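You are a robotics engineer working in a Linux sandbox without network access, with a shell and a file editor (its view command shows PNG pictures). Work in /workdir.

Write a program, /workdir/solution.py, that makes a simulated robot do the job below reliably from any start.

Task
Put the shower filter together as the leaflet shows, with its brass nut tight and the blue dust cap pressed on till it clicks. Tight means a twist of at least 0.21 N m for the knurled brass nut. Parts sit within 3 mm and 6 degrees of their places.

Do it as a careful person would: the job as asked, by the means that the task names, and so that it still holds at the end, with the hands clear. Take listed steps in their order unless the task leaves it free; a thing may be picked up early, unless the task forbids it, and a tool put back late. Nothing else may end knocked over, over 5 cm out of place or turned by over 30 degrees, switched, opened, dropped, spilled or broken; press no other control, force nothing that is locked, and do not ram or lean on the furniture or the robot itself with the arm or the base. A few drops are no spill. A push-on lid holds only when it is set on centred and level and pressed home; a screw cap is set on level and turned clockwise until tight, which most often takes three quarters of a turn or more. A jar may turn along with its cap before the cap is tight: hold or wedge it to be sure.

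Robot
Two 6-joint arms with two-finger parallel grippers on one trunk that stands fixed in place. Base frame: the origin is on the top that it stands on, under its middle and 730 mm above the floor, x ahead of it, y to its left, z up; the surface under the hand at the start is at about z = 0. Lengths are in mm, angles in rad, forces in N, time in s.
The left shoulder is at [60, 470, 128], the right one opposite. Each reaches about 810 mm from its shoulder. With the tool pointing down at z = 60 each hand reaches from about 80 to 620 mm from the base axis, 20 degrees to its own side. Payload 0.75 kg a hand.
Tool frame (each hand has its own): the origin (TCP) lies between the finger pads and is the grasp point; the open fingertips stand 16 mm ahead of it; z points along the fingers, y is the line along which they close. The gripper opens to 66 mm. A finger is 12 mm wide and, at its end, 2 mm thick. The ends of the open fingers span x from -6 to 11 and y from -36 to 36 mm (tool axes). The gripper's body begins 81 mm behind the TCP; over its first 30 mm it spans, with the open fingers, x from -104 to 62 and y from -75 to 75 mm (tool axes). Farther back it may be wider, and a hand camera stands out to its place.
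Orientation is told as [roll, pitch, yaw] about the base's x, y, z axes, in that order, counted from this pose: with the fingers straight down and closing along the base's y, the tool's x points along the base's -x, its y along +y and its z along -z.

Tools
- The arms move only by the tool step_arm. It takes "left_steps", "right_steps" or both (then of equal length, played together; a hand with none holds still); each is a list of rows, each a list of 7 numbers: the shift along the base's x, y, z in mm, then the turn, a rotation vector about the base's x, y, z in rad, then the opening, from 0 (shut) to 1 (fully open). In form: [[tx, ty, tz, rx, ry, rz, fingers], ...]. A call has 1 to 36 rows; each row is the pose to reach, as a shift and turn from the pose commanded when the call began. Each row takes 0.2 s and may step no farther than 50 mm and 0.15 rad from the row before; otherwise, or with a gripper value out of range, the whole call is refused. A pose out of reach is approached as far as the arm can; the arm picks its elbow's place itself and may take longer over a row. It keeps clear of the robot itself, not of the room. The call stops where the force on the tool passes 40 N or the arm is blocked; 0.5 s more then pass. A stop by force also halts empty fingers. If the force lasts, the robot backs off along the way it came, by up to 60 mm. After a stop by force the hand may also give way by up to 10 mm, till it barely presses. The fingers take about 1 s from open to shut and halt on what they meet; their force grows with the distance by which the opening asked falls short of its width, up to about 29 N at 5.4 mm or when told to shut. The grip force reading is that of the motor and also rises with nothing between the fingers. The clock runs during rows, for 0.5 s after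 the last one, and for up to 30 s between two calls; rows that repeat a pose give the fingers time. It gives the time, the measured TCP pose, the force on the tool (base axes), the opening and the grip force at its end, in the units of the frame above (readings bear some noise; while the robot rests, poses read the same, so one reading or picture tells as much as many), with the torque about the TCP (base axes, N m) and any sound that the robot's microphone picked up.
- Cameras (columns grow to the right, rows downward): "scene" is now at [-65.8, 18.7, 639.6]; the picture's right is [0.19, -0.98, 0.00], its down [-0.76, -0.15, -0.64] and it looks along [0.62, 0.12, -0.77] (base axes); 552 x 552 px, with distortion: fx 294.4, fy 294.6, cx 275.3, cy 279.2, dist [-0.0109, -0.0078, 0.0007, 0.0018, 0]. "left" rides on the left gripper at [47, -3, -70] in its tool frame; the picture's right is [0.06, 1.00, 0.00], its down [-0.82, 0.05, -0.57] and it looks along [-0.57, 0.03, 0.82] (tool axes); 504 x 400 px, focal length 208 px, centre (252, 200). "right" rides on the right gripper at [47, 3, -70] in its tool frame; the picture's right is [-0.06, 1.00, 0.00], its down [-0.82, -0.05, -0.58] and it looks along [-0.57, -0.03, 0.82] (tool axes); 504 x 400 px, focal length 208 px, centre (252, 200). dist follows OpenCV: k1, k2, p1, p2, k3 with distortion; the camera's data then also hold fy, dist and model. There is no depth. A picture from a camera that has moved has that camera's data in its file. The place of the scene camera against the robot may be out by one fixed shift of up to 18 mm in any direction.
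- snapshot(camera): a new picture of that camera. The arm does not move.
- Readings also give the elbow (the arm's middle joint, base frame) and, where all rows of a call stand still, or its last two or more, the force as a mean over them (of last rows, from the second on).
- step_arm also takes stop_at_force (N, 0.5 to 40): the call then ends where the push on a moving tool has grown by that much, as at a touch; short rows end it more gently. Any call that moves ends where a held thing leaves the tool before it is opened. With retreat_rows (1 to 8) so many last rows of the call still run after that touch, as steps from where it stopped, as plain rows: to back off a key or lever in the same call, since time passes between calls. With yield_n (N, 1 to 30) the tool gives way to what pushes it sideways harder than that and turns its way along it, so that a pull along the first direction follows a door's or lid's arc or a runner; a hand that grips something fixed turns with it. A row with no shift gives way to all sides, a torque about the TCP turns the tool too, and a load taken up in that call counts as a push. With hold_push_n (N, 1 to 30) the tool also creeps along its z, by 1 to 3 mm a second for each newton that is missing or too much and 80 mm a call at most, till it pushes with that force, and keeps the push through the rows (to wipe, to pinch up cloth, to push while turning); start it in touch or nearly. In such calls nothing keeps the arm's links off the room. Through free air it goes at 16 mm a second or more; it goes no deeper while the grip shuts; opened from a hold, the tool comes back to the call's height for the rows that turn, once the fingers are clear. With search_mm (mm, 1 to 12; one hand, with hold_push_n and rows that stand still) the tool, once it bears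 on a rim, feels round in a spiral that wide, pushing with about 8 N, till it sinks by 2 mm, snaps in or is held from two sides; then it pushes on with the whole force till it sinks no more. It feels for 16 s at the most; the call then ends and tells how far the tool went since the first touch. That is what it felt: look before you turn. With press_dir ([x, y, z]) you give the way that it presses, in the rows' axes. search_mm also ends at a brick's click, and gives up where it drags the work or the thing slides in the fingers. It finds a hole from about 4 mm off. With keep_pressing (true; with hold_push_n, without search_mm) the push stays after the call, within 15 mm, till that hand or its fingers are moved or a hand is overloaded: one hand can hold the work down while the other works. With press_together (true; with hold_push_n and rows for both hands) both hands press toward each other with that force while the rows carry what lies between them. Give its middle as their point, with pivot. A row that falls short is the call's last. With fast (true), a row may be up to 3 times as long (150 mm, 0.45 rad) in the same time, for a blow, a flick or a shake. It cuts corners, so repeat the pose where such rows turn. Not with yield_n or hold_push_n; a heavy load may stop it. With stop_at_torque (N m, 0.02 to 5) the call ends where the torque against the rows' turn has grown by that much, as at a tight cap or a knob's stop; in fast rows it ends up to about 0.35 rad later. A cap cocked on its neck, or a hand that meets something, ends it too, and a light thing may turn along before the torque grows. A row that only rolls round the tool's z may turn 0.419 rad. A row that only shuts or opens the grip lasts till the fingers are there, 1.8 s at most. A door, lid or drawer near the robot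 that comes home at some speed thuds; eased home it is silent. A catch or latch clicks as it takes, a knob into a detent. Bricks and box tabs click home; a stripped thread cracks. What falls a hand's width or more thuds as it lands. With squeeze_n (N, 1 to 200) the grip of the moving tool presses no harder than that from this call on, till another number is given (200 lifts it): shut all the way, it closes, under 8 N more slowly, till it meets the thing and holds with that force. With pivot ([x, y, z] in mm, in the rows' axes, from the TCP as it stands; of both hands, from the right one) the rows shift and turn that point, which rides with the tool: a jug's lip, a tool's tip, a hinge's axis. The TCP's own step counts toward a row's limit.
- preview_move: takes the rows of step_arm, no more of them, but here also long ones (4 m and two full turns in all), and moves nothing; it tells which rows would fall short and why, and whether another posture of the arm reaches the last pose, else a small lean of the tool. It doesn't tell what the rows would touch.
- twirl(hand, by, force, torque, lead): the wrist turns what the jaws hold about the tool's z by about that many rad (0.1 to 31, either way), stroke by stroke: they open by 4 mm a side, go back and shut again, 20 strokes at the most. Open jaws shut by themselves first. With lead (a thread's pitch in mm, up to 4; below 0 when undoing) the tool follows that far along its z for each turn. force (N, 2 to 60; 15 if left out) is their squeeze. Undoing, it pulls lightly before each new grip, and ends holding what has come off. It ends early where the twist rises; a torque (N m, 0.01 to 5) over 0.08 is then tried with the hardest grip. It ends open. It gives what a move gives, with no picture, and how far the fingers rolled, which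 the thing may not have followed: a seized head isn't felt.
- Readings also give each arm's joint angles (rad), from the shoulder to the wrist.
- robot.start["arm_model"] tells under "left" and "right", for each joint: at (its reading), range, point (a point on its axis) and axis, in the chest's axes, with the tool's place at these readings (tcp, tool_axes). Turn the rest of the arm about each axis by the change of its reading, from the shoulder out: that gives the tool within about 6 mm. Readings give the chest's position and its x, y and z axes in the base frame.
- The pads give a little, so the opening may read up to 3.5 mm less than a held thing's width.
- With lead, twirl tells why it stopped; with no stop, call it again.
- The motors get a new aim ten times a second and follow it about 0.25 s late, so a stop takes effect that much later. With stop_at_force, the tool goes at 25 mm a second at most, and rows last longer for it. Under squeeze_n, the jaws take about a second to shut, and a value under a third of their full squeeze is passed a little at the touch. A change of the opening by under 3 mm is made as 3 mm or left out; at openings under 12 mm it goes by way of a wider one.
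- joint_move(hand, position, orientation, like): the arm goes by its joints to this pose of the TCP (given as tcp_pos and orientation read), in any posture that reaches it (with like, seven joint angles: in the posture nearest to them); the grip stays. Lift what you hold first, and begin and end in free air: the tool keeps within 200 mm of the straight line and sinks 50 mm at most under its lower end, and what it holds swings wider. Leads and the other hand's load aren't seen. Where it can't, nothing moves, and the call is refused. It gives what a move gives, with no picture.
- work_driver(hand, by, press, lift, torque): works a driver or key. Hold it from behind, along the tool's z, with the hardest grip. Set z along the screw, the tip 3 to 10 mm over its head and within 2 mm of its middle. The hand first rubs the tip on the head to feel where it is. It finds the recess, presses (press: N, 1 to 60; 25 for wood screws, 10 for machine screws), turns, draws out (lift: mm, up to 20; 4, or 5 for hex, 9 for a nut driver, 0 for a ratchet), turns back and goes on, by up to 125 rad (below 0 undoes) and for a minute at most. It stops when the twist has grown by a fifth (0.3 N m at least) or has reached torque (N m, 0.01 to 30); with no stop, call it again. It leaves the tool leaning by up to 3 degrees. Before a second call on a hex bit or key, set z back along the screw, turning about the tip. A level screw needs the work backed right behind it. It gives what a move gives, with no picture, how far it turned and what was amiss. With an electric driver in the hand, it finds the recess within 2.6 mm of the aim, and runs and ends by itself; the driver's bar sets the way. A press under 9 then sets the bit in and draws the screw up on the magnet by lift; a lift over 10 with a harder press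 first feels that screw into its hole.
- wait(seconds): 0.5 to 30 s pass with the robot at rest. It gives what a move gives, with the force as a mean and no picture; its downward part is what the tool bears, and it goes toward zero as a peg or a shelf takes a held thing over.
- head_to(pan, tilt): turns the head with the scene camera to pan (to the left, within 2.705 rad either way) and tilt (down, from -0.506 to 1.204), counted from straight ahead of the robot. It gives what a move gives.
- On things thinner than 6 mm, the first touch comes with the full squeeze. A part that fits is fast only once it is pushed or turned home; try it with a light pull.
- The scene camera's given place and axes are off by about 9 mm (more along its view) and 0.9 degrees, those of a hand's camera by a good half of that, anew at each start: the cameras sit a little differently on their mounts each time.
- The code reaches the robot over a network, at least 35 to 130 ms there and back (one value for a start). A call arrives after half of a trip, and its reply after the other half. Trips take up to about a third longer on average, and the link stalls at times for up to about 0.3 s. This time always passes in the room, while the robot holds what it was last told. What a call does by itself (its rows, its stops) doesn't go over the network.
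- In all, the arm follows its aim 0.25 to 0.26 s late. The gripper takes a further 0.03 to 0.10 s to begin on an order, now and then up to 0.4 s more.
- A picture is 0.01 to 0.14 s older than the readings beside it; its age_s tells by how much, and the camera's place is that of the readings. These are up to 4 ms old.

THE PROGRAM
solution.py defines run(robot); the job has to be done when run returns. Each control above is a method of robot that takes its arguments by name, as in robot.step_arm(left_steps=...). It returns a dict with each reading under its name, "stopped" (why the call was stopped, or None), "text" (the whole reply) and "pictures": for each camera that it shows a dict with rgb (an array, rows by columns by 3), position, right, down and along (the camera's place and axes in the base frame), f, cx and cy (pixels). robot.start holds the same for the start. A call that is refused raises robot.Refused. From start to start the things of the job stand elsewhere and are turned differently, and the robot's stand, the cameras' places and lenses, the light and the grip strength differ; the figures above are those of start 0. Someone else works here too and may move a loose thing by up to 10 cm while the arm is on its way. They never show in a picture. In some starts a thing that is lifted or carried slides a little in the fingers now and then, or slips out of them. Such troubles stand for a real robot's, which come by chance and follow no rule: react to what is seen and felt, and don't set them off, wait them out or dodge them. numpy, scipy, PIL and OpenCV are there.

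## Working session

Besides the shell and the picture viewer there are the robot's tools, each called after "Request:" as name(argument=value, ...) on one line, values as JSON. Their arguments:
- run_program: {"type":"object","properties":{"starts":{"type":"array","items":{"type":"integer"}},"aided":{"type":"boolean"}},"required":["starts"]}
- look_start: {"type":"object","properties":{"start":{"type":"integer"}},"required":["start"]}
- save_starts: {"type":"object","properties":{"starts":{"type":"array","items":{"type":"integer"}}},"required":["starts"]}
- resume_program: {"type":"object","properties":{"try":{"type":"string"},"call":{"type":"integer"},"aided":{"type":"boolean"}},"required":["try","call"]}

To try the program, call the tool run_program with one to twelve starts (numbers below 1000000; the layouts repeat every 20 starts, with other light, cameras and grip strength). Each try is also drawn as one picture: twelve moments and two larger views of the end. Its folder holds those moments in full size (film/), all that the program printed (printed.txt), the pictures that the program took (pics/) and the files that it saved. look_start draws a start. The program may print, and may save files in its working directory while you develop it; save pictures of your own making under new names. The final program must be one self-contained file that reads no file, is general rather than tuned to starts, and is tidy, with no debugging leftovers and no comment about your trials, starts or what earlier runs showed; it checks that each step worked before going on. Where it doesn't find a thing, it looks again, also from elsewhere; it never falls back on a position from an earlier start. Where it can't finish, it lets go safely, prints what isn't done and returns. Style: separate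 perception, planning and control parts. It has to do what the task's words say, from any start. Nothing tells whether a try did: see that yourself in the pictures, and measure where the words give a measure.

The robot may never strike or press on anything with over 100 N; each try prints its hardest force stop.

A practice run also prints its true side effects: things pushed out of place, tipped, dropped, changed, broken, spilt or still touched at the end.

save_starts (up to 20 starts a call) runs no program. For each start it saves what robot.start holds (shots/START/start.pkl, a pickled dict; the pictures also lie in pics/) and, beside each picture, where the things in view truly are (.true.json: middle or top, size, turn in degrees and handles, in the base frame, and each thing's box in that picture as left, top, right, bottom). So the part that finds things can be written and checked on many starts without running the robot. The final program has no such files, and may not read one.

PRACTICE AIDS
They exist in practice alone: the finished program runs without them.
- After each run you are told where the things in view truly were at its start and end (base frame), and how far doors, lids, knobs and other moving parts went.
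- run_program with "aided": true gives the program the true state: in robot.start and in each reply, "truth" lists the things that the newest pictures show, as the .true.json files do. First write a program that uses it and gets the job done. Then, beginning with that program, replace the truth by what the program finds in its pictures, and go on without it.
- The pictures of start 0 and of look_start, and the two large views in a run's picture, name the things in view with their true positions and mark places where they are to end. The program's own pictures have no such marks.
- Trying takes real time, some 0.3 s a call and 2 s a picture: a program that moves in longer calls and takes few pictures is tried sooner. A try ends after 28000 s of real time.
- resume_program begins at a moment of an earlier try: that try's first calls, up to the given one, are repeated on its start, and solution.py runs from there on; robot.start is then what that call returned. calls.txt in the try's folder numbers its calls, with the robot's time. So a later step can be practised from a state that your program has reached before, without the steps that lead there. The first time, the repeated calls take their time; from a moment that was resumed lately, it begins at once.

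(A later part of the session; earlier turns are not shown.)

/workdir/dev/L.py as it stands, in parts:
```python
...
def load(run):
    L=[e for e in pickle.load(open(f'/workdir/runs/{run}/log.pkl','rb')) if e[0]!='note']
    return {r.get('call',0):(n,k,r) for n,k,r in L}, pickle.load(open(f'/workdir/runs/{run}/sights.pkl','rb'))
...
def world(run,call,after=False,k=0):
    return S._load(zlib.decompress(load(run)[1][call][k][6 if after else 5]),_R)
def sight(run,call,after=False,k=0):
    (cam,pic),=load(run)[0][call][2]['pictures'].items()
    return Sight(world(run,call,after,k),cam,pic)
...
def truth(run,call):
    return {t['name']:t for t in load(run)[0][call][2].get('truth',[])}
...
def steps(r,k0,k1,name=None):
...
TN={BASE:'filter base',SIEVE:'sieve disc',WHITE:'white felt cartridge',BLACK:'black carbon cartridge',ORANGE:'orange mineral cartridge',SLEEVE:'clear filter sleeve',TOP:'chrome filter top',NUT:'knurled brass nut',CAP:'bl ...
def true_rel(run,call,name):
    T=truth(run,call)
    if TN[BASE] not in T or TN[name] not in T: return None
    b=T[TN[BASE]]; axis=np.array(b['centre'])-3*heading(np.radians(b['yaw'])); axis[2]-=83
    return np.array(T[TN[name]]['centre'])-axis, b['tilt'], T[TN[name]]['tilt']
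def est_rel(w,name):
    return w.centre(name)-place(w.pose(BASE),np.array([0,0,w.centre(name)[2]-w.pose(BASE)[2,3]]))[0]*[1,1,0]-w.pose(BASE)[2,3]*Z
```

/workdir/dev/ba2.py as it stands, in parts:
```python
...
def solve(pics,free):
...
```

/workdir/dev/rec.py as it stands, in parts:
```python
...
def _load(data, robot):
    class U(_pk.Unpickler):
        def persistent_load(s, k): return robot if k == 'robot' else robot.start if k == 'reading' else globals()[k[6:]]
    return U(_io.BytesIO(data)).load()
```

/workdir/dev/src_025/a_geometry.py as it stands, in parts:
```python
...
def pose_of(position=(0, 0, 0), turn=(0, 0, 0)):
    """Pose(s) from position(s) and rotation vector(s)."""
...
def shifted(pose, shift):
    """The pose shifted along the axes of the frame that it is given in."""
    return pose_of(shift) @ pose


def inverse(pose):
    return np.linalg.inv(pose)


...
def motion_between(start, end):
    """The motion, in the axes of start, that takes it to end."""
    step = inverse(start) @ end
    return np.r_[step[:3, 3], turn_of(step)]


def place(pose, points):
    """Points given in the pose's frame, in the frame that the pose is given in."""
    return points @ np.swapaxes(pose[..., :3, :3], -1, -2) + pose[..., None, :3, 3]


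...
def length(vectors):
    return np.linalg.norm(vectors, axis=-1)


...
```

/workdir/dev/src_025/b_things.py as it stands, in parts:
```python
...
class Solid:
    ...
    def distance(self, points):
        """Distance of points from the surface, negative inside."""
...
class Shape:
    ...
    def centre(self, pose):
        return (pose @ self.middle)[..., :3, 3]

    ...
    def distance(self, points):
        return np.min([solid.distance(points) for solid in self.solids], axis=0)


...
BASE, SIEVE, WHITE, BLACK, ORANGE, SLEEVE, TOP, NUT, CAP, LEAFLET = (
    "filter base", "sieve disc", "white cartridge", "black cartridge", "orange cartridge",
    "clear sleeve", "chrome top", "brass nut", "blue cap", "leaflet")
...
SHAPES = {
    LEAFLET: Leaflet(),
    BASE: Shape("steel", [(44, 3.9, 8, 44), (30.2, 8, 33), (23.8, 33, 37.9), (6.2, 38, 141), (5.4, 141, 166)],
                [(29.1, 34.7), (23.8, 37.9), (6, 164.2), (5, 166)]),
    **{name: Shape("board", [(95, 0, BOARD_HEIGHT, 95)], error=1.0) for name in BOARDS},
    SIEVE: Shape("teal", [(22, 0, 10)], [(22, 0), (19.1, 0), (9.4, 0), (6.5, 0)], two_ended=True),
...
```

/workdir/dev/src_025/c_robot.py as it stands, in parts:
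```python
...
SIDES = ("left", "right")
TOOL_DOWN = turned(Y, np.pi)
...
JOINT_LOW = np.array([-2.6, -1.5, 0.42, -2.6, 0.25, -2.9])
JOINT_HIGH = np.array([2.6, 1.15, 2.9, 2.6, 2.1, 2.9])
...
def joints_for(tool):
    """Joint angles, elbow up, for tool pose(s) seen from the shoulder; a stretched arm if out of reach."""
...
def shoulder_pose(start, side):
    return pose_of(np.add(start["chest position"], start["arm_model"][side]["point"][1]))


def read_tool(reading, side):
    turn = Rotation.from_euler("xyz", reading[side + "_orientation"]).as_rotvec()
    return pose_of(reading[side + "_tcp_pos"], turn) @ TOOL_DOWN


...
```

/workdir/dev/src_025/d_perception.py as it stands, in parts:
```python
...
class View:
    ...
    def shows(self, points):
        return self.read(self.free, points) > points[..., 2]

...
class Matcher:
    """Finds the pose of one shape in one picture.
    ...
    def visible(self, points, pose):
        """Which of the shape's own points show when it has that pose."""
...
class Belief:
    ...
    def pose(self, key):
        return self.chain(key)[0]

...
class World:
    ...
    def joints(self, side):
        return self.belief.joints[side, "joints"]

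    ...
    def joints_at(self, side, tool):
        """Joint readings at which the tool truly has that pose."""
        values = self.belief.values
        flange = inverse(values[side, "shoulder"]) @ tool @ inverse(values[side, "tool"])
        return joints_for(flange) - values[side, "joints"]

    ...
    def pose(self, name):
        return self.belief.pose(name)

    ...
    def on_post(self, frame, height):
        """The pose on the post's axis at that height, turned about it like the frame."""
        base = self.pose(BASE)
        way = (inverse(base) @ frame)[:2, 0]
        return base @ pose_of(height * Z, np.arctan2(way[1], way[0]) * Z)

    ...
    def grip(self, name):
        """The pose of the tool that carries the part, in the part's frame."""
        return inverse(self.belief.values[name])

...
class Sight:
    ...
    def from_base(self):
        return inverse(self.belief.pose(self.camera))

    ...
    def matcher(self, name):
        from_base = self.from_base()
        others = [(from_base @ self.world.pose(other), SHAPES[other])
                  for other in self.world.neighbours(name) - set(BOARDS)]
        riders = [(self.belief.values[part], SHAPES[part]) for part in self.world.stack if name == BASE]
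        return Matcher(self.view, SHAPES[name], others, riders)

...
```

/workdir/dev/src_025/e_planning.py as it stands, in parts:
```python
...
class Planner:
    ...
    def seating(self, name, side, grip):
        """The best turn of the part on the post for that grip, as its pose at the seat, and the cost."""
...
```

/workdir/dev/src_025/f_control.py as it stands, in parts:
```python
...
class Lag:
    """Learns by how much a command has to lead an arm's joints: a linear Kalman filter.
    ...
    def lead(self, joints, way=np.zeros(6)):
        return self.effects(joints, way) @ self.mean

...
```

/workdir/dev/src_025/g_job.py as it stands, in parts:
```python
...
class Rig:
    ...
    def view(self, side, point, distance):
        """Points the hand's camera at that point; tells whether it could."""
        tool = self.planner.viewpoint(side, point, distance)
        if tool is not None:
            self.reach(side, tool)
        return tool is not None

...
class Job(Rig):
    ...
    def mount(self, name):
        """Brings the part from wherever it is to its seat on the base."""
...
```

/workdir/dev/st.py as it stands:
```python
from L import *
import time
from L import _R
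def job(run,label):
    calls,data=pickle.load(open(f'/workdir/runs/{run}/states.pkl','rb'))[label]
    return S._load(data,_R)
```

View /tmp/s.png

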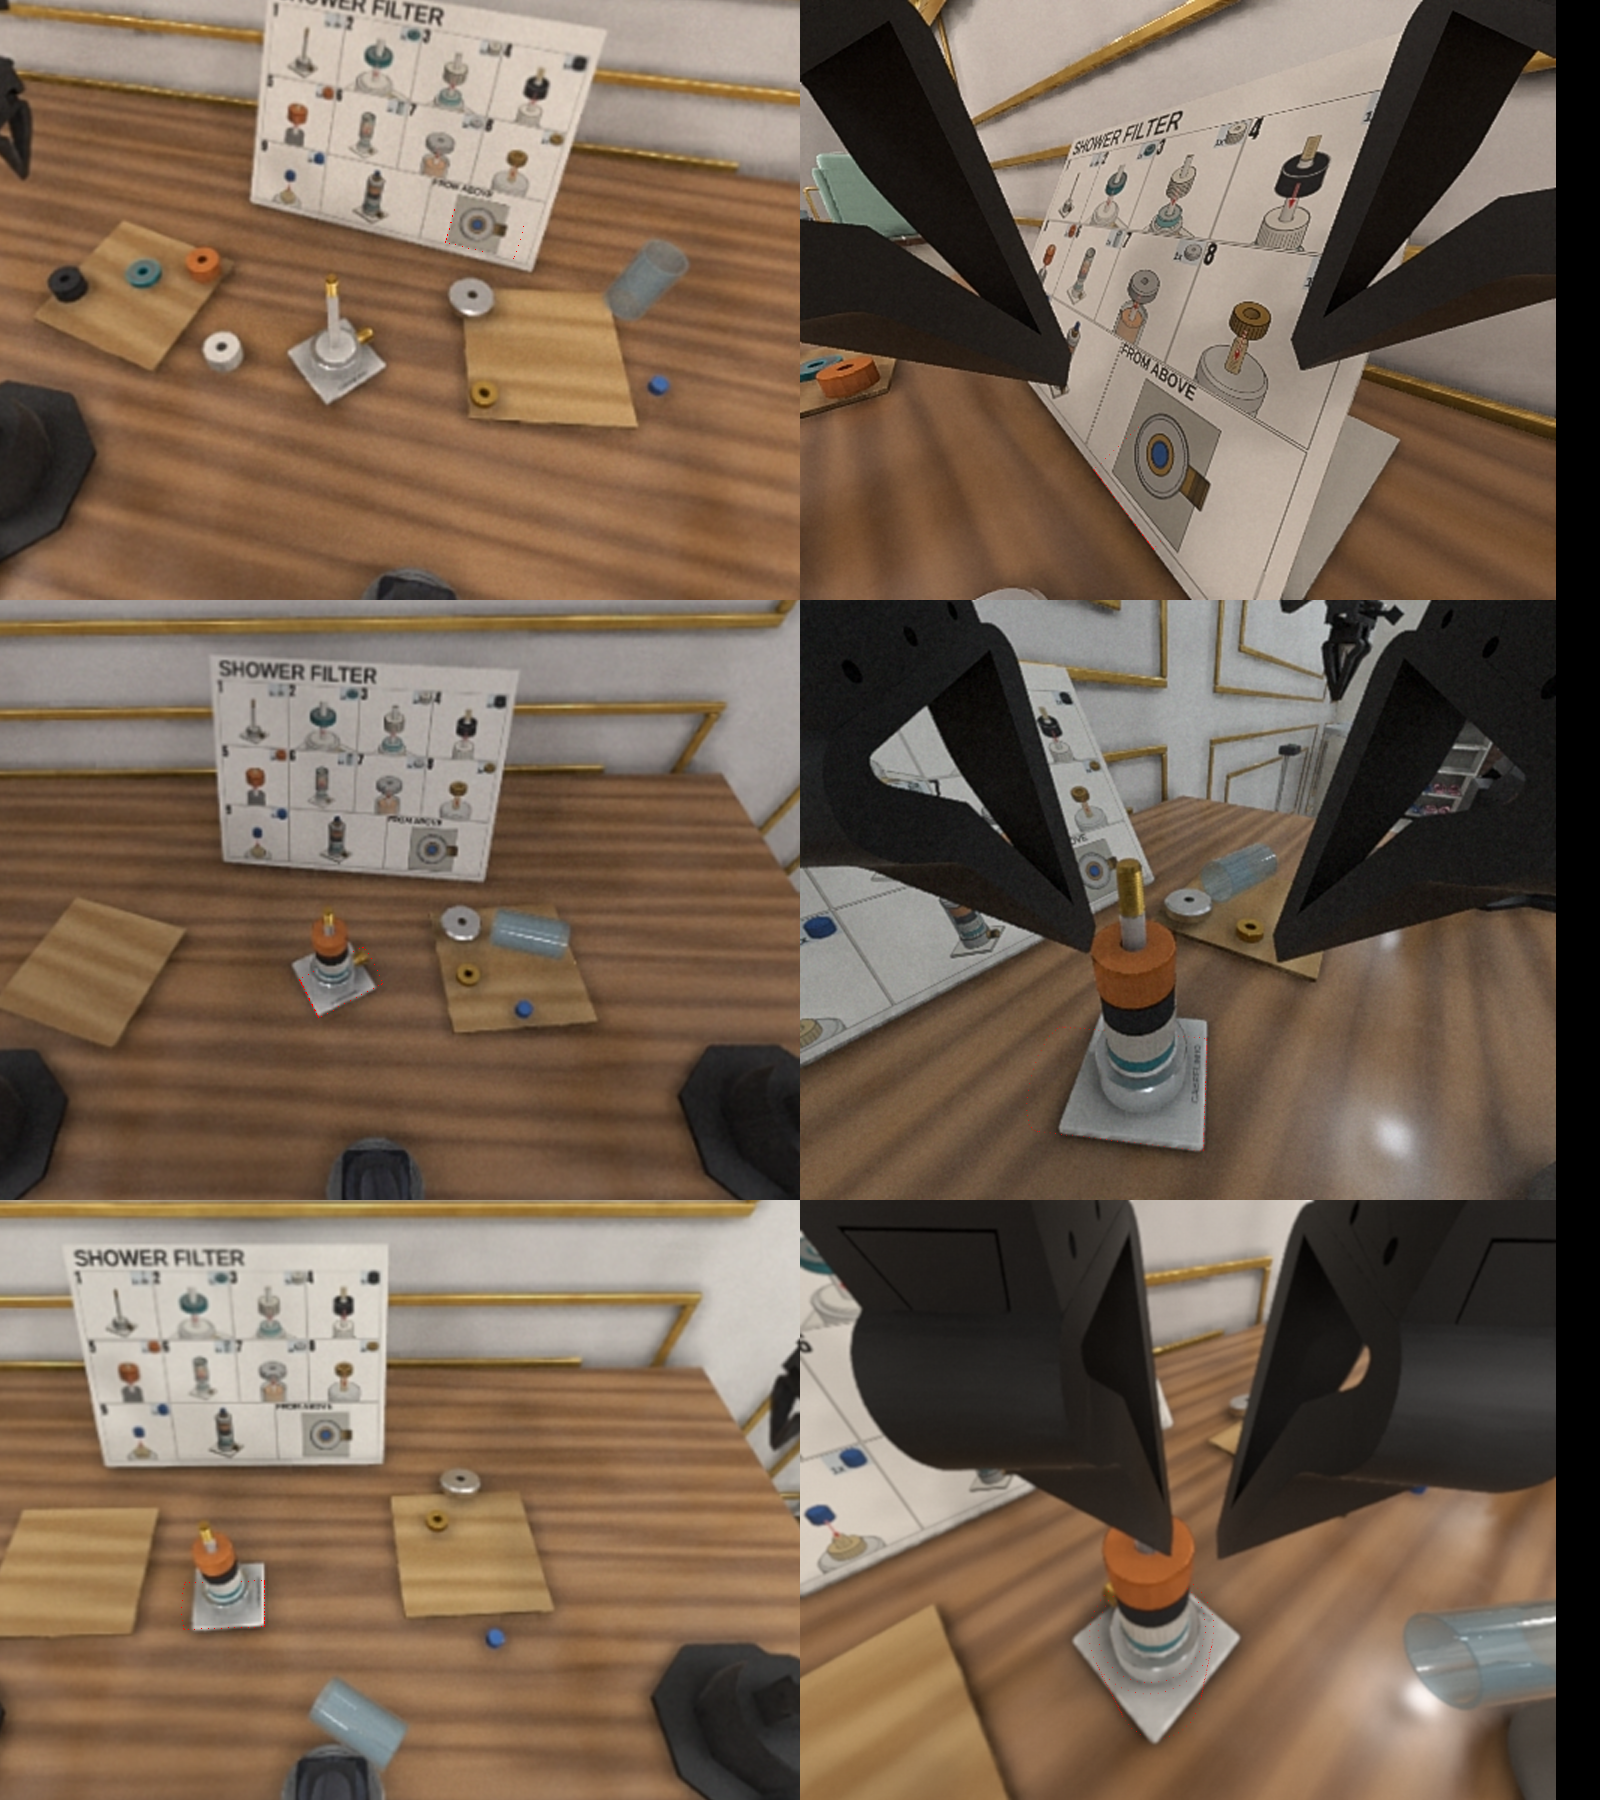

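```bash
cd /workdir/dev && cat > t4.py <<'EOF'
from st import *
steps('025_start39',236,263,NUT)
j=job('025_start39','thread_nut_right_238');w,p=j.world,j.planner
print(JOINT_LOW,JOINT_HIGH,w.belief.values['right','joints'])
print(p.seating(NUT,'right',w.grip(NUT))[1], w.centre(BASE))
for k in (243,252,253,262):
    print(k,true_rel('025_start39',k,NUT),est_rel(world('025_start39',k,1),NUT) if k in load('025_start39')[1] else '')
print(load('025_start39')[0][0][2]['arm_model']['right']['range'])
EOF
OMP_NUM_THREADS=1 python3 t4.py
```

```text
236 r 2 [342.5, -347.8, 15.9] [ 538  421 1852 -202 1414 -243] [-1 -1  0] 
237 r 7 [343.0, -347.9, 60.1] [ 538  337 1812 -202 1538 -260] [ 1  0 -2] 
238 look r [-424.2 -188.9   44.2] [-424.4 -188.9   42.9] True -
239 r 36 [-48.7 -37.4 200.4] [ 1251   572   841  -351  1401 -2321] [ -6 -21  -7] 
240 r 10 [ -0.6   0.5 190.9] [ 1316   681   717  -365  1300 -2573] [ -3 -11  -6] 
241 l 26 [ -0.4   0.2 191.4] [  503  -236  2159   747  1010 -1379] [ 0  0 -2] 
242 look l [ -0.4   0.2 191.4] [ -0.   -0.1 192.7] True B
243 look r [ -0.   -0.1 192.7] [ -0.4  -0.2 192.7] True -
244 r 7 [ -2.1  -1.5 181.7] [ 1319   693   728  -382  1304 -2573] [ -6 -20  -8] 
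245 r 4 [ -0.4  -1.8 174.9] [ 1321   726   686  -386  1333 -2562] [ -2 -10  -6] 
246 r 4 [ -0.9  -1.8 186.5] [ 1323   726   649  -389  1360 -2550] [ -5 -17  -6] 
247 r 4 [ -0.1  -1.9 181.3] [ 1323   756   609  -387  1389 -2529] [ -5 -18  -8] 
248 r 4 [  0.5  -0.7 184.4] [ 1323   775   559  -382  1424 -2519] [ -6 -20  -8] 
249 r 4 [  1.3  -0.3 183.7] [ 1323   799   513  -377  1454 -2510] [ -4 -18  -9] 
250 r 4 [  2.9   0.2 183.9] [ 1323   824   464  -377  1478 -2506] [ 0 -1 -2] 
251 r 4 [  3.2   0.1 185.9] [ 1323   852   403  -377  1513 -2508] [1 6 0] 
252 look l [  3.2   0.1 185.9] [  0.5   2.5 186.7] True B
253 look r [  0.5   2.5 186.7] [  3.2   0.3 187.2] True -
254 r 4 [  3.2   0.8 200.3] [ 1344   862   354  -436  1538 -2457] [ 1 -1  0] 
255 r 4 [  2.6   0.9 192.4] [ 1344   876   349  -436  1548 -2431] [ 4 12  3] 
256 r 4 [  0.3   1.8 193.3] [ 1344   909   276  -431  1597 -2433] [-2 -9 -4] 
257 r 4 [ -0.5   0.7 194.8] [ 1344   927   237  -435  1621 -2431] [-1 -7 -1] 
258 r 4 [ -0.4   1.1 185.6] [ 1361   944   244  -492  1621 -2370] [ 0 -3 -2] 
259 r 4 [ -1.8   0.  181.1] [ 1361   960   229  -497  1637 -2346] [-1 -6  0] 
260 r 4 [ -1.1   0.6 169.6] [ 1363   965   257  -499  1625 -2327] [-2 -6 -2] 
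261 look l [ -1.1   0.6 169.6] [  0.1   0.1 168.8] True B
262 look r [  0.1   0.1 168.8] [ -0.9   1.8 171.6] True -
[-2.6  -1.5   0.42 -2.6   0.25 -2.9 ] [2.6  1.15 2.9  2.6  2.1  2.9 ] [-0.01 -0.   -0.01  0.05  0.01  0.02]
0.17094266497757177 [293.55 109.2    6.07]
243 (array([ -0.98,  -0.84, 199.  ]), 0, 2) [  0.04  -0.67 198.61]
252 (array([  1.02,   3.16, 192.  ]), 0, 4) [ -1.77   1.28 192.62]
253 (array([  1.02,   3.16, 192.  ]), 0, 4) [  1.23   3.26 193.17]
262 (array([ -0.98,   0.16, 177.  ]), 0, 4) [ -0.79  -0.24 177.41]
[[-3.05433, 3.05433], [-1.81514, 1.22173], [0.0, 0.0], [0.03491, 3.10669], [-3.05433, 3.05433], [-1.8326, 2.19911], [-3.05433, 3.05433]]
```

```bash
cd /workdir/dev && cat > t4.py <<'EOF'
from st import *
np.set_printoptions(precision=3)
run='025_start39'
j=job(run,'thread_nut_right_238');w,p=j.world,j.planner
frame=p.seating(NUT,'right',w.grip(NUT))[0]
for k in (238,242,243,252,253,261,262):
    w=world(run,k,1)
    print(k,'goal',w.joints_at('right',w.on_post(frame,166)@w.grip(NUT)),'now',w.joints('right'),'tilt',motion_between(w.on_post(frame,166),w.pose(NUT))[3:],'lean',np.degrees(np.arccos(-w.grip(NUT)[2,2])).round(1),w.grip(NUT)[:3,3])
C=load(run)[0]
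for k in range(244,252):
    print(k,np.array(C[k][1]['right_steps'])[:,:6].round(3).tolist(), C[k][2]['right_tcp_pos'])
EOF
OMP_NUM_THREADS=1 python3 t4.py
```

```text
238 goal [ 1.311  0.662  0.835 -0.36   1.203 -2.551] now [ 0.538  0.338  1.811 -0.202  1.537 -0.259] tilt [ 0.042  0.006 -3.057] lean 30.7 [ 8.487  0.322 17.682]
242 goal [ 1.316  0.697  0.769 -0.368  1.265 -2.567] now [ 1.316  0.685  0.71  -0.365  1.305 -2.573] tilt [-0.02   0.025 -0.007] lean 29.6 [ 8.441 -0.01  17.   ]
243 goal [ 1.316  0.699  0.767 -0.369  1.265 -2.568] now [ 1.316  0.685  0.71  -0.365  1.305 -2.573] tilt [-0.02   0.024 -0.007] lean 29.6 [ 8.493 -0.034 16.86 ]
252 goal [ 1.322  0.681  0.814 -0.407  1.211 -2.546] now [ 1.323  0.853  0.401 -0.376  1.515 -2.506] tilt [-0.037 -0.064 -0.127] lean 32.0 [ 5.487 -0.004 15.98 ]
253 goal [ 1.327  0.653  0.871 -0.416  1.175 -2.527] now [ 1.323  0.853  0.401 -0.376  1.515 -2.506] tilt [-0.033 -0.076 -0.127] lean 32.6 [ 8.815  0.069 15.175]
261 goal [ 1.337  0.763  0.649 -0.424  1.373 -2.595] now [ 1.364  0.955  0.276 -0.499  1.616 -2.32 ] tilt [-0.067  0.033 -0.325] lean 29.4 [ 8.741 -0.498 16.357]
262 goal [ 1.371  0.588  1.057 -0.627  1.013 -2.395] now [ 1.364  0.955  0.276 -0.499  1.616 -2.32 ] tilt [-0.106 -0.179 -0.341] lean 41.5 [ 9.269 -0.423 12.21 ]
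244 [[-0.575, -0.766, 7.957, -0.007, -0.008, -0.009], [-0.532, -0.6, 2.569, -0.013, -0.008, -0.007], [-0.094, 1.231, -14.478, -0.037, -0.003, -0.004], [-0.104, 1.359, -19.33, -0.043, -0.002, -0.002], [-0.114, 1.487, -24.181, -0.048, -0.002, 0.0], [-0.114, 1.487, -24.181, -0.048, -0.002, 0.0], [-0.589, 0.457, -9.287, -0.024, -0.007, 0.0]] [281.9, 105.8, 196.8]
245 [[0.953, -0.039, -2.586, -0.019, -0.004, -0.008], [0.487, 2.443, -13.263, -0.022, 0.01, -0.019], [0.487, 2.443, -13.263, -0.022, 0.01, -0.019], [0.261, 0.264, -1.232, -0.007, 0.004, -0.02]] [282.8, 107.6, 190.2]
246 [[1.453, 0.69, 5.343, 0.0, -0.007, -0.007], [-0.003, 1.192, 4.729, 0.01, 0.006, -0.019], [-0.003, 1.192, 4.729, 0.01, 0.006, -0.019], [0.245, 1.107, 4.833, 0.009, 0.005, -0.019]] [282.6, 107.0, 201.8]
247 [[1.65, -0.446, 0.618, -0.009, -0.002, -0.01], [0.611, 1.022, -14.633, -0.023, 0.02, -0.028], [0.611, 1.022, -14.633, -0.023, 0.02, -0.028], [0.613, 0.047, -1.975, -0.002, 0.012, -0.026]] [283.1, 107.9, 196.7]
248 [[1.563, 1.066, -0.598, -0.007, -0.0, -0.011], [0.042, 1.828, -10.662, -0.017, 0.017, -0.021], [0.042, 1.828, -10.662, -0.017, 0.017, -0.021], [0.039, 0.773, 2.001, 0.004, 0.01, -0.019]] [282.3, 108.8, 199.8]
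249 [[0.799, 1.644, 2.068, 0.001, 0.001, -0.009], [0.016, 1.681, -10.824, -0.02, 0.016, -0.02], [0.016, 1.681, -10.824, -0.02, 0.016, -0.02], [0.004, 0.555, 1.831, 0.001, 0.009, -0.019]] [282.3, 109.8, 199.2]
250 [[0.878, 2.576, 2.168, 0.008, -0.0, -0.006], [0.061, 1.79, -10.001, -0.017, 0.015, -0.016], [0.061, 1.79, -10.001, -0.017, 0.015, -0.016], [0.025, 0.573, 2.638, 0.004, 0.007, -0.014]] [282.4, 111.4, 199.3]
251 [[0.901, 3.5, 2.273, 0.014, -0.003, -0.001], [-0.138, 1.313, -9.94, -0.018, 0.014, -0.012], [-0.138, 1.313, -9.94, -0.018, 0.014, -0.012], [-0.201, 0.025, 2.668, 0.003, 0.006, -0.011]] [282.6, 111.7, 201.4]
```

```bash
cd /workdir/dev && cat >> st.py <<'EOF'
class Replay:
    class Refused(Exception): pass
    def __init__(s,run,call): s.C=load(run)[0]; s.calls=call; s.start=s.C[0][2]
    def __getattr__(s,n):
        if n.startswith('_'): raise AttributeError(n)
        def f(**k):
            s.calls+=1
            if s.calls not in s.C or s.C[s.calls][0]!=n: raise SystemExit(f'diverged at {s.calls}')
            return s.C[s.calls][2]
        return f
def replay(run,label):
    calls,data=pickle.load(open(f'/workdir/runs/{run}/states.pkl','rb'))[label]
    r=Replay(run,calls); return S._load(data,r),r
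EOF
cat > t5.py <<'EOF'
from st import *
np.set_printoptions(precision=0)
j,r=replay('025_start39','thread_nut_right_238')
learn=Lag.learn
def L2(self,joints,way,miss,travel):
    a=self.lead(joints); e=learn(self,joints,way,miss,travel)
    print(r.calls,'way',way.astype(int),'miss',miss*1e3,'lead',a*1e3,'->',self.lead(joints)*1e3,'err',(e*[10,10,10,1e3,1e3,1e3]),'sd',np.sqrt(np.diag(self.covariance))[:6]*[10,10,10,1e3,1e3,1e3],'fr',self.mean[18:]*1e3)
    return e
Lag.learn=L2
j.mount(NUT)
EOF
OMP_NUM_THREADS=1 python3 t5.py 2>&1 | tail -22; sed -n 1,60p cmd_.py
```

```text
246 way [0 0 0 1 0 1] miss [ -2.   0.  35.  11. -26.   4.] lead [ -4. -41.   4.  -8. -17.   3.] -> [ -6. -40.   7.  -4. -20.   5.] err [ 0. -1.  0.  0.  0.  0.] sd [2. 2. 4. 0. 0. 0.] fr [ 1. 20.  8.  2.  4.  1.]
247 way [0 1 0 1 1 1] miss [ -0. -11.  45.   7. -29.   0.] lead [ -6. -40.   7.  -4. -20.   5.] -> [ -6. -43.   7.  -3. -24.   5.] err [-0. -0. -1.  0.  0.  0.] sd [2. 2. 4. 0. 0. 0.] fr [ 1. 20.  8.  2.  3.  1.]
248 way [0 1 0 1 1 1] miss [ -0. -10.  52.   3. -30.   2.] lead [ -6. -43.   7.  -3. -24.   5.] -> [ -6. -45.   6.  -3. -27.   5.] err [-0. -1. -1.  0.  0.  0.] sd [2. 2. 4. 0. 0. 0.] fr [ 1. 20.  8.  2.  3.  1.]
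249 way [0 1 0 1 1 1] miss [  0. -10.  49.   1. -21.   2.] lead [ -6. -45.   6.  -3. -27.   5.] -> [ -6. -47.   4.  -2. -30.   4.] err [-0. -1. -3.  0.  0.  0.] sd [2. 2. 4. 0. 0. 0.] fr [ 1. 20.  8.  2.  3.  1.]
250 way [0 1 0 1 1 1] miss [ 0. -9. 44.  1. -9.  4.] lead [ -6. -47.   3.  -2. -30.   4.] -> [ -6. -50.   0.  -2. -31.   4.] err [-1. -2. -4.  0.  0.  0.] sd [2. 2. 4. 0. 0. 0.] fr [ 0. 20.  9.  2.  3.  1.]
251 way [0 1 0 1 1 1] miss [ -0. -15.  61.   4. -15.   4.] lead [ -6. -50.   0.  -2. -31.   4.] -> [ -6. -51.  -5.  -1. -30.   4.] err [-1. -2. -3.  0.  0.  0.] sd [2. 2. 4. 0. 0. 0.] fr [ 0. 20.  9.  1.  3.  1.]
Traceback (most recent call last):
  File "/workdir/dev/t5.py", line 10, in <module>
    j.mount(NUT)
    ~~~~~~~^^^^^
  File "/workdir/solution.py", line 1875, in mount
    self.thread(name, side, frame)
    ~~~~~~~~~~~^^^^^^^^^^^^^^^^^^^
  File "/workdir/solution.py", line 1927, in thread
    self.enter(name, eyes, frame, mouth)
    ~~~~~~~~~~^^^^^^^^^^^^^^^^^^^^^^^^^^
  File "/workdir/solution.py", line 1908, in enter
    self.align(name, eyes, frame, mouth, nudge)
    ~~~~~~~~~~^^^^^^^^^^^^^^^^^^^^^^^^^^^^^^^^^
  File "/workdir/solution.py", line 1896, in align
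    raise Trouble(f"the {name} has slid in the fingers")
solution.Trouble: the brass nut has slid in the fingers
from L import *
def commands(run,side):
    """per call: commanded joints per row (tracked from the rows), measured joints"""
    C,_=load(run);st=C[0][2];sh=shoulder_pose(st,side)
    aim=shifted(TOOL_DOWN,np.add(st[side+'_tcp_pos'],4*Z));out={}
    q=joints_for(inverse(sh)@read_tool(st,side))
    for k in sorted(C)[1:]:
        n,kw,r=C[k]
        if n!='step_arm': continue
        q1=joints_for(inverse(sh)@read_tool(r,side))
        if side+'_steps' in kw:
            rows=np.array(kw[side+'_steps']);A=pose_of(aim[:3,3]+rows[:,:3],rows[:,3:6]);A[:,:3,:3]=A[:,:3,:3]@aim[:3,:3]
            aim=A[-1];out[k]=(joints_for(inverse(sh)@A),q,q1)
            if r['stopped'] or 'hold_push_n' in kw or 'out of reach' in r['text']: aim=read_tool(r,side)
        q=q1
    return out
if __name__=='__main__':
    o=commands(sys.argv[1],sys.argv[2])
    for k in range(int(sys.argv[3]),int(sys.argv[4])):
        if k in o:
            c,q0,q1=o[k];f=lambda v:' '.join(f'{x*1e3:4.0f}' for x in v)
            print(k,'lead',f(c[-2]-c[-1]),'| moved',f(q1-q0),'| cmd-meas',f(c[-1]-q1))
```

```bash
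cd /workdir/dev && OMP_NUM_THREADS=1 python3 t5.py 2>&1 | head -5; python3 cmd_.py 025_start39 right 228 262; python3 - <<'EOF'
from L import *
C=load('025_start39')[0]
for k in (239,240): print(C[k][2]['text'][:400]); print()
EOF
```

```text
240 way [-1  1 -1  1 -1 -1] miss [ -6. -11.  56.  10. -46.   5.] lead [ -2. -34.  -7. -12.   1.   1.] -> [ -3. -35.  -1. -11.  -4.   2.] err [ 0. -1. -2.  0.  0.  0.] sd [2. 2. 4. 0. 0. 0.] fr [ 1. 20.  8.  2.  4.  1.]
241 way [-1  1  1 -1 -1  1] miss [ -3. -11.   4.   0.  -8.   0.] lead [ 3. -4. -8.  4. -2.  3.] -> [  2. -13.  -3.   4.  -8.   4.] err [-0. -1.  2.  0.  0.  0.] sd [2. 2. 4. 0. 0. 0.] fr [ 1. 17.  9.  4.  4.  3.]
244 way [ 0  1  1 -1 -1  1] miss [ -3.  -6.  39.  11. -39.   5.] lead [ -3. -35.  -1. -11.  -4.   2.] -> [ -3. -35.   5. -10. -10.   2.] err [ 0. -1. -2.  0.  0.  0.] sd [2. 2. 4. 0. 0. 0.] fr [ 1. 20.  8.  1.  4.  1.]
245 way [ 0  1  0  1 -1  1] miss [ -2. -19.  41.  10. -33.   5.] lead [ -3. -36.   4. -10. -10.   2.] -> [ -4. -40.   4.  -8. -17.   3.] err [ 0. -1. -2.  0.  0.  0.] sd [2. 2. 4. 0. 0. 0.] fr [ 1. 20.  8.  1.  4.  1.]
246 way [0 0 0 1 0 1] miss [ -2.   0.  35.  11. -26.   4.] lead [ -4. -41.   4.  -8. -17.   3.] -> [ -6. -40.   7.  -4. -20.   5.] err [ 0. -1.  0.  0.  0.  0.] sd [2. 2. 4. 0. 0. 0.] fr [ 1. 20.  8.  2.  4.  1.]
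228 lead    0    0    0    0    0    0 | moved   -0   -1    1    2   -2   -0 | cmd-meas    3   -6   -4  -16  -11   14
230 lead   -1   20    8   -1   -3    1 | moved -610  197  146 -330  813   48 | cmd-meas    6   -2   -7   -8   -9   12
232 lead    1   20   -8   -2   -3    1 | moved    6   90  -14  -12   -7   17 | cmd-meas    8    2  -11  -10  -11   10
233 lead   -0    0    0   -2   -4   -1 | moved    1   -1   -0   -5   -6   -1 | cmd-meas    7    2  -10   -6   -9   11
235 lead   -1   20    8    2   -3    1 | moved   -3   41   10    4  -45    8 | cmd-meas    7    3  -11   -9   -8   12
236 lead    0    0    0    0    0    0 | moved    0    1   -2   -0    3    0 | cmd-meas    7    2   -9   -9  -11   11
237 lead    0  -20   -8    1    3   -1 | moved    1  -84  -40   -0  124  -18 | cmd-meas    7   -2   -8   -6   -9   12
239 lead  -24  -11   29    5   12   69 | moved  714  234 -969 -148 -138 -2062 | cmd-meas    2   -7   11   -9  -39    4
240 lead   -1   20   -9    2   -3   -2 | moved   65  110 -125  -15  -99 -252 | cmd-meas   -3  -33   42   -5  -48   14
244 lead   -0   21    7   -1   -3    1 | moved    3    8   18  -16   -1    1 | cmd-meas   -0  -29   31   -3  -45   13
245 lead   -0   20   -1    2   -3    1 | moved    2   33  -41   -5   29   12 | cmd-meas    0  -44   41   -3  -47   15
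246 lead    0    0    0    1   -0    1 | moved    2   -0  -35   -3   26   13 | cmd-meas   -0  -30   37    0  -48   15
247 lead   -0   21   -1    2    4    1 | moved    0   31  -45    1   33   20 | cmd-meas   -1  -42   49    0  -55   14
248 lead   -0   21   -2    2    4    1 | moved    0   21  -52    7   34    9 | cmd-meas   -1  -44   58   -3  -60   16
249 lead   -0   21   -2    2    4    1 | moved   -0   26  -49    3   31    8 | cmd-meas   -1  -47   56   -4  -55   16
250 lead   -0   21   -2    2    4    1 | moved   -0   22  -44    3   22    3 | cmd-meas   -1  -50   54   -4  -49   19
251 lead   -0   21   -3    2    4    1 | moved    0   27  -61   -1   36    1 | cmd-meas   -1  -64   78   -0  -61   21
254 lead    0    1    7   -1    1    1 | moved   21    9  -45  -61   23   51 | cmd-meas   -1  -63  101   -3  -72   28
255 lead   -0    1    7    1   -2    1 | moved   -1   17  -11    2   13   23 | cmd-meas   -0  -72   99   -3  -70   27
256 lead   -0    1    7    1    1    1 | moved    0   26  -59    4   43    3 | cmd-meas   -1  -83  142   -4  -96   36
257 lead   -0    1    6   -1   -2    1 | moved   -1   19  -43   -3   25   -1 | cmd-meas   -0  -80  150   -3  -95   42
258 lead   -0   23   -6   -1    5   -0 | moved   19   16   12  -58   -1   64 | cmd-meas   -0  -63   86   -3  -63   29
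259 lead   -0   23   -6   -1    5   -0 | moved    0    9   -4   -5   10   27 | cmd-meas   -1  -50   88   -1  -62   29
260 lead   -0   23   -6   -1   -0   -0 | moved    1    6   25   -2  -12   19 | cmd-meas   -2  -47   60   -2  -51   20
time: 512.7
left_tcp_pos: [289.0, 484.7, 250.1]
left_orientation: [-0.004, -0.005, 0.003]
left_force: [0.4, 0.3, 0.3]
left_torque: [-0.02, 0.1, 0.01]
left_finger_gap: 66.0
left_grasp_force: 0.1
left_joint angles: [-0.068, -0.428, 0.0, 1.916, 0.003, 1.649, -0.065]
left_elbow: [-10.0, 465.1, 426.2]
right_tcp_pos: [303.3, 51.3, 217.6]
right_orientation: [0.003, 0.478, -2.707]
right_force: [-5.9, -20.

time: 515.3
left_tcp_pos: [289.0, 484.7, 250.1]
left_orientation: [-0.004, -0.005, 0.003]
left_force: [-0.2, -0.4, 0.2]
left_torque: [-0.04, 0.13, 0.0]
left_finger_gap: 66.0
left_grasp_force: 0.0
left_joint angles: [-0.068, -0.428, 0.0, 1.916, 0.003, 1.648, -0.065]
left_elbow: [-10.0, 465.1, 426.2]
right_tcp_pos: [281.0, 107.2, 207.0]
right_orientation: [0.089, 0.565, -2.349]
right_force: [-2.7, -
```

```bash
cd /workdir/dev && cat resid.py creep.py | head -90; ls ../runs | tr '\n' ' '; cat rec.py
```

```text
from cmd_ import *
import glob
rows=[]
for d in sorted(glob.glob(f'../runs/{sys.argv[1]}_*')):
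    run=d[8:]
    for side in SIDES:
        o=commands(run,side);C,_=load(run);prev=np.zeros(6)
        for k,(c,q0,q1) in o.items():
            lead=c[-min(2,len(c))]-c[-1];way=np.sign(lead)*(abs(lead)>7e-4)
            if len(c)==4 and 'stop_at_torque' not in C[k][1] and 'squeeze_n' not in C[k][1] and C[k][1][side+'_steps'][0][6]==0:
                want=c[-1]-c[0]+.8*lead;rows.append((way,want,q1-q0,prev.copy(),q0,[length((link_poses(q1)[-1]-link_poses(q0+want)[-1])[:2,3])]*6))
            prev=np.where(way!=0,way,prev)
way,want,mv,prev,q,xy=(np.array(x) for x in zip(*rows));e=(mv-want)*1e3
print(len(way),'xy miss by elbow',[(lo,int(((q[:,2]>lo)&(q[:,2]<=hi)).sum()),np.median(xy[(q[:,2]>lo)&(q[:,2]<=hi),0]).round(2)) for lo,hi in ((0,.6),(.6,.8),(.8,1.1),(1.1,1.5),(1.5,3))])
for j in range(6):
    o=[]
    for nm,s in (('small same',(way[:,j]!=0)&(abs(want[:,j])<5e-3)&(prev[:,j]==way[:,j])),('small rev',(way[:,j]!=0)&(abs(want[:,j])<5e-3)&(prev[:,j]==-way[:,j])),('big',abs(want[:,j])>5e-3),('still',way[:,j]==0)):
        v=e[s,j]*np.where(way[s,j]==0,1,way[s,j]);o.append(f'{nm} n{s.sum()} {v.mean():.1f}+-{v.std():.1f}')
    print('j',j+1,' | '.join(o))
for lo,hi in ((0,.6),(.6,.8),(.8,1.1),(1.1,1.5),(1.5,3)):
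    s=(q[:,2]>lo)&(q[:,2]<=hi);print(lo,e[s].std(0),'corr j3,j5',np.corrcoef(e[s,2],e[s,4])[0,1].round(2),'j4,j6',np.corrcoef(e[s,3],e[s,5])[0,1].round(2))
from cmd_ import *
import glob
rows=[]
for d in sorted(glob.glob(f'../runs/{sys.argv[1]}_*')):
    run=d[8:]
    for side in SIDES:
        o=commands(run,side);C,_=load(run);prev=None
        for k,(c,q0,q1) in o.items():
            if len(c)==4 and 'stop_at_torque' not in C[k][1] and 'squeeze_n' not in C[k][1]:
                lead=c[-2]-c[-1];mv=q1-q0;still=abs(lead)<7e-4
                if prev and k-prev[0]<=3: rows.append((still,mv,prev[1],prev[2],lead,prev[3]))
                prev=(k,still,mv,lead)
            else: prev=None
st,mv,pst,pmv,lead,plead=(np.array(x) for x in zip(*rows))
for j in range(6):
    s=st[:,j];b=s&pst[:,j];big=b&(abs(pmv[:,j])>1.5e-3);aft=s&~pst[:,j]
    print('j',j+1,'still',s.sum(),'of',len(s),'rms',(mv[s,j].std()*1e3).round(1),'>1.5:',(abs(mv[s,j])>1.5e-3).mean().round(2),'| after unintended move: next same-dir mean',(np.mean(mv[big,j]*np.sign(pmv[big,j]))*1e3).round(1),'prev',(np.mean(abs(pmv[big,j]))*1e3).round(1),big.sum(),'| after intended: along',(np.mean(mv[aft,j]*np.sign(plead[aft,j]))*1e3).round(1))
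002_start0 003_start0 004_start1 004_start14 005_start15 005_start3 006_start10 006_start17 006_start18 006_start2 006_start4 006_start7 007_start9 008_start16 008_start9 009_start9 010_start9 011_start9 012_start9 013_start9 014_start9 015_start9 016_start9 017_start9 018_start9 019_start9 020_start0 020_start1 020_start3 021_start0 021_start1 021_start3 022_start0 022_start1 022_start2 022_start3 023_start1 023_start10 023_start11 023_start12 023_start16 023_start17 023_start18 023_start2 023_start3 023_start4 023_start5 023_start7 024_start10 025_start20 025_start26 025_start28 025_start29 025_start30 025_start31 025_start33 025_start34 025_start35 025_start39 
# ---- development recorder ----
import pickle as _pk, io as _io, base64 as _b64, zlib as _zl
class _Rec:
    def __init__(self, robot):
        self._r = robot; self.Refused = robot.Refused; self.start = robot.start; self.calls = 0; self.states = {}; self.sights = {}
        self.log = [('start', {}, self._strip(robot.start))]
    def _strip(self, r):
        r = dict(r)
        r['pictures'] = {c: dict(p) for c, p in r.get('pictures', {}).items()}
        return r
    def __getattr__(self, name):
        if name.startswith('_'): raise AttributeError(name)
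        f = getattr(self._r, name)
        def call(**kw):
            r = f(**kw)
            self.calls += 1
            self.log.append((name, kw, dict(self._strip(r), call=self.calls)))
            return r
        return call
    def note(self, *a):
        self.log.append(('note', a, None))
    def keep(self, label, job):
        self.states[label] = (self.calls, _dump(job))
    def save(self):
        _pk.dump(self.log, open('log.pkl', 'wb'))
        _pk.dump(self.states, open('states.pkl', 'wb'))
        _pk.dump(self.sights, open('sights.pkl', 'wb'))
def _dump(job):
    class P(_pk.Pickler):
        def persistent_id(s, o):
            if isinstance(o, _Rec): return 'robot'
            if isinstance(o, dict) and 'stopped' in o and 'pictures' in o and o['pictures']: return 'reading'
            if isinstance(o, type) and globals().get(o.__name__) is o and o.__module__ == __name__: return 'class ' + o.__name__
    f = _io.BytesIO(); P(f, 4).dump(job); return f.getvalue()
def _load(data, robot):
    class U(_pk.Unpickler):
        def persistent_load(s, k): return robot if k == 'robot' else robot.start if k == 'reading' else globals()[k[6:]]
    return U(_io.BytesIO(data)).load()
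```

```bash
cd /workdir/dev && cat > lagdata.py <<'EOF'
from L import *
import glob
out={}
for d in sorted(glob.glob('../runs/02[35]_*')):
    run=d[8:];C,_=load(run);st=C[0][2]
    for side in SIDES:
        sh=shoulder_pose(st,side);aim=shifted(TOOL_DOWN,np.add(st[side+'_tcp_pos'],4*Z));q=joints_for(inverse(sh)@read_tool(st,side));ev=[]
        for k in sorted(C)[1:]:
            n,kw,r=C[k]
            if n!='step_arm': continue
            q1=joints_for(inverse(sh)@read_tool(r,side))
            if side+'_steps' in kw:
                if 'hold_push_n' in kw or r['stopped'] or 'out of reach' in r['text'] or 'stop_at_torque' in kw: break
                rows=np.array(kw[side+'_steps']);A=pose_of(aim[:3,3]+rows[:,:3],rows[:,3:6]);A[:,:3,:3]=A[:,:3,:3]@aim[:3,:3]
                aim=A[-1]
                if len(A)>=4 and len(A)!=36 and 'squeeze_n' not in kw: ev.append((k,inverse(sh)@A[-2:],q,q1,len(A)))
            q=q1
        out[run,side]=ev
pickle.dump(out,open('/tmp/lag.pkl','wb'))
EOF
cat > lageval.py <<'EOF'
from L import *
D=pickle.load(open('/tmp/lag.pkl','rb'))
def make(aim_t,aim_s,full,cap=40):
    class Lg(Lag):
        def learn(self, joints, way, miss, travel):
            creep = (np.clip(1.5 * miss, -0.004, 0.004)+full*(miss-np.clip(miss,-.006,.006))) * (way == 0) * (abs(miss) > 8e-4)
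            self.covariance[6:12, 6:12] += np.diag(self.DRIFT ** 2 * min(travel, 1) + 3e-4 ** 2 + np.clip(creep,-.004,.004) ** 2)
            self.covariance[:3,:3]+=np.eye(3)*(aim_t**2*min(travel,1)+aim_s**2)
            telling = (way != 0) | (creep != 0)
            effects, miss = self.effects(joints, way)[telling], np.where(way == 0, creep, miss)[telling]
            spread = effects @ self.covariance @ effects.T + 0.002 ** 2 * np.eye(len(effects))
            spread *= max(1, miss @ np.linalg.solve(spread, miss) / cap)
            gain = self.covariance @ effects.T @ np.linalg.inv(spread)
            self.mean += gain @ miss
            self.covariance -= gain @ effects @ self.covariance
            error, self.mean[:6] = self.mean[:6].copy(), 0
            return error
    return Lg
def ev(Lg):
    res=[]
    for (run,side),E in D.items():
        lag=Lg();corr=np.zeros(3)
        for k,A,q0,q1,n in E:
            c=joints_for(shifted(A,-corr));lead=c[0]-c[1];way=np.sign(lead)*(abs(lead)>5e-4)
            if abs(way).sum()==1 and n>4: continue
            goal=c[0]-lag.lead(q1,way);miss=np.where(way!=0,goal-q1,q0-q1)
            big=(way==0)&(abs(q0-q1)>.008)
            wb=np.where(big,np.sign(q1-q0),way)
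            pred=np.where(big,c[1]-lag.lead(q1,wb)-q1,miss)
            miss=np.where(big,pred-np.sign(q1-q0)*lag.mean[18:]*0,miss)
            use=(way!=0)|big
            res.append((n==4,q1[2],*(np.where(use,pred,np.nan)*1e3)))
            corr+=lag.learn(q1,way,miss,abs(q1-q0).max())[:3]
    R=np.array(res);o=''
    for small in (1,0):
        for lo,hi in ((0,.8),(.8,1.2),(1.2,3)):
            s=(R[:,0]==small)&(R[:,1]>lo)&(R[:,1]<=hi);o+=f'{np.sqrt(np.nanmean(R[s][:,[3,4,6]]**2,0)).round(1)}'
        o+=' | '
    return o
for a in ((0,0,0),(0,0,1),(.7,0,1),(1.5,0,1),(1.5,.1,1),(2.5,.1,1),(1.5,.3,1),(1.5,.1,1,100)):
    print(a,ev(make(*a)),flush=True)
EOF
export OMP_NUM_THREADS=1; python3 lagdata.py && python3 lageval.py
```

```text
(0, 0, 0) [ 6.8 25.5  8. ][ 5.1 23.9  4.4][ 5.5 23.9  4. ] | [10.2 21.2 10.3][ 8.2 16.7  6.8][ 6.2 11.2  5.6] | 
(0, 0, 1) [ 6.8 19.   7.8][ 5.1 20.4  4.5][ 5.5 24.4  4. ] | [10.4 19.7 10.4][ 8.1 16.9  6.9][ 6.2 10.3  5.6] | 
(0.7, 0, 1) [ 6.8 15.9  7.2][ 4.9 19.1  4.5][ 5.3 23.5  3.9] | [10.5 19.  10.9][ 8.  16.3  7.1][6.2 9.6 5.5] | 
(1.5, 0, 1) [ 6.8 15.4  7.2][ 4.9 14.3  4.5][ 5.  19.7  3.9] | [10.9 19.8 11.6][ 8.3 14.7  7.6][6.4 8.4 5.8] | 
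(1.5, 0.1, 1) [ 6.8 15.5  7.2][ 4.8 14.   4.5][ 5.  19.3  3.9] | [10.9 19.9 11.5][ 8.3 14.7  7.6][6.4 8.4 5.8] | 
(2.5, 0.1, 1) [ 7.  15.7  7.3][ 5.  11.   4.6][ 5.6 14.4  3.9] | [11.6 20.3 11.7][ 8.7 12.6  8. ][6.8 7.7 6. ] | 
(1.5, 0.3, 1) [ 6.9 15.9  7.3][ 5.  14.   4.6][ 5.2 15.7  3.9] | [10.6 19.7 11.5][ 8.3 12.9  7.7][6.4 7.5 5.8] | 
(1.5, 0.1, 1, 100) [ 6.7 15.9  7.2][ 4.8 11.8  4.5][ 4.7 13.6  3.9] | [10.8 18.3 11.3][ 8.4 12.2  7.6][6.4 7.4 6. ] | 
```

```bash
cd /workdir/dev && sed -i 's/way=np.sign(lead)\*(abs(lead)>5e-4)/way=np.sign(lead)*(abs(lead)>np.array([.5,6,4.5,.8,1.5,.6])*1e-3)/' lageval.py && OMP_NUM_THREADS=1 python3 lageval.py
```

```text
(0, 0, 0) [ 7.5 25.2  8.3][ 5.1 24.   4.4][ 5.5 23.9  4. ] | [10.2 21.3 10.3][ 8.2 16.9  6.8][ 6.2 11.5  5.6] | 
(0, 0, 1) [ 8.5 18.6  8.1][ 5.1 20.5  4.5][ 5.5 24.4  4.1] | [10.5 19.6 10.4][ 8.1 17.   6.9][ 6.2 10.4  5.6] | 
(0.7, 0, 1) [ 7.5 17.4  7.5][ 4.9 20.2  4.5][ 5.3 23.8  4. ] | [10.6 19.7 10.7][ 7.9 17.   7. ][6.2 9.8 5.6] | 
(1.5, 0, 1) [ 7.6 17.6  7.6][ 4.8 18.3  4.5][ 5.3 21.8  3.9] | [11.5 20.3 11.4][ 8.3 16.6  7.6][6.5 9.3 5.8] | 
(1.5, 0.1, 1) [ 7.6 17.6  7.6][ 4.8 18.1  4.5][ 5.3 21.5  3.9] | [11.4 20.3 11.3][ 8.3 16.5  7.6][6.4 9.2 5.8] | 
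(2.5, 0.1, 1) [ 7.8 17.9  7.8][ 5.  16.3  4.6][ 5.4 19.3  3.9] | [12.4 20.9 11.8][ 8.7 15.9  8.1][6.8 8.7 6. ] | 
(1.5, 0.3, 1) [ 7.7 17.7  7.6][ 4.9 16.4  4.6][ 5.3 19.6  3.9] | [11.3 20.  11.2][ 8.4 15.3  7.7][6.4 8.6 5.8] | 
(1.5, 0.1, 1, 100) [ 7.4 18.1  7.8][ 4.8 13.8  4.6][ 4.8 18.6  4. ] | [11.6 19.1 11.1][ 8.4 13.8  7.6][6.4 7.4 5.9] | 
```

```bash
cd /workdir/dev && cat ed.py && cat > t6.py <<'EOF'
# for every find in the recorded runs: how far is the result from the truth, and how hidden is it
from st import *
import glob
rec=[]
def spy(self,matches):
    m=best(self,matches); rec.append((self,m)); return m
best=Matcher.best; Matcher.best=spy
out=[]
for d in sorted(glob.glob(f'../runs/{sys.argv[1]}')):
    run=d[8:];C,Sg=load(run)
    for k in sorted(Sg):
        for i,e in enumerate(Sg[k]):
            name=e[2][0] if e[1] in('find','review') and e[2] else None
            if name not in TN: continue
            w=world(run,k,1,i)
            T=truth(run,k).get(TN[name])
            if name not in w.located or name==BASE: continue
            s=sight(run,k,True,i);m=s.matcher(name);pose=s.from_base()@w.pose(name);sh=SHAPES[name]
            inview=s.view.shows(place(pose,sh.inner));vis=m.visible(sh.inner,pose)
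            inside=np.mean(np.min([o.distance(place(inverse(p)@pose,sh.inner)) for p,o in m.others]+[np.full(len(sh.inner),99)],0)<-1)
            err=length(w.centre(name)-T['centre']) if T else 999
            out.append((run,k,e[0],name,round(err),round(inview.mean(),2),round((inview&~vis).mean(),2),round(inside,2)))
import collections
print(len(out))
for o in out:
    if o[4]>35 or o[6]>0.15 or o[7]>0 or o[5]<.6: print(*o)
EOF
OMP_NUM_THREADS=1 timeout 550 python3 t6.py '025_*' > /tmp/a.txt & OMP_NUM_THREADS=1 timeout 550 python3 t6.py '023_*' > /tmp/b.txt; wait; cat /tmp/a.txt /tmp/b.txt | cut -c1-100 | head -90
```

```text
def sub(f,a,b,n=1):
    f='/workdir/'+f if '/' in f else __import__('glob').glob(f'/workdir/src/{f}_*.py')[0]
    s=open(f).read(); assert a in s,(f,a); assert n!=1 or s.count(a)==1,(f,a,'twice'); open(f,'w').write(s.replace(a,b))
def cut(f,a,b,new):
    """replace from the start of a up to (not including) b"""
    f='/workdir/'+f if '/' in f else __import__('glob').glob(f'/workdir/src/{f}_*.py')[0]
    s=open(f).read(); i=s.index(a); j=s.index(b,i+1) if b else len(s); open(f,'w').write(s[:i]+new+s[j:])
232
025_start20 3 scene clear sleeve 201 1.0 0.67 0.0
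025_start20 16 right clear sleeve 225 1.0 0.88 0.0
025_start30 208 scene clear sleeve 216 1.0 0.27 0.21
025_start30 210 left clear sleeve 236 1.0 0.31 0.25
025_start30 213 left clear sleeve 242 1.0 0.38 0.33
025_start30 218 left clear sleeve 241 1.0 0.4 0.31
025_start30 221 left clear sleeve 223 1.0 0.44 0.31
025_start33 24 left sieve disc 111 1.0 0.0 0.0
025_start34 181 scene clear sleeve 266 1.0 0.33 0.21
025_start34 183 left clear sleeve 296 1.0 0.31 0.19
272
023_start12 116 left orange cartridge 59 1.0 0.0 0.0
```

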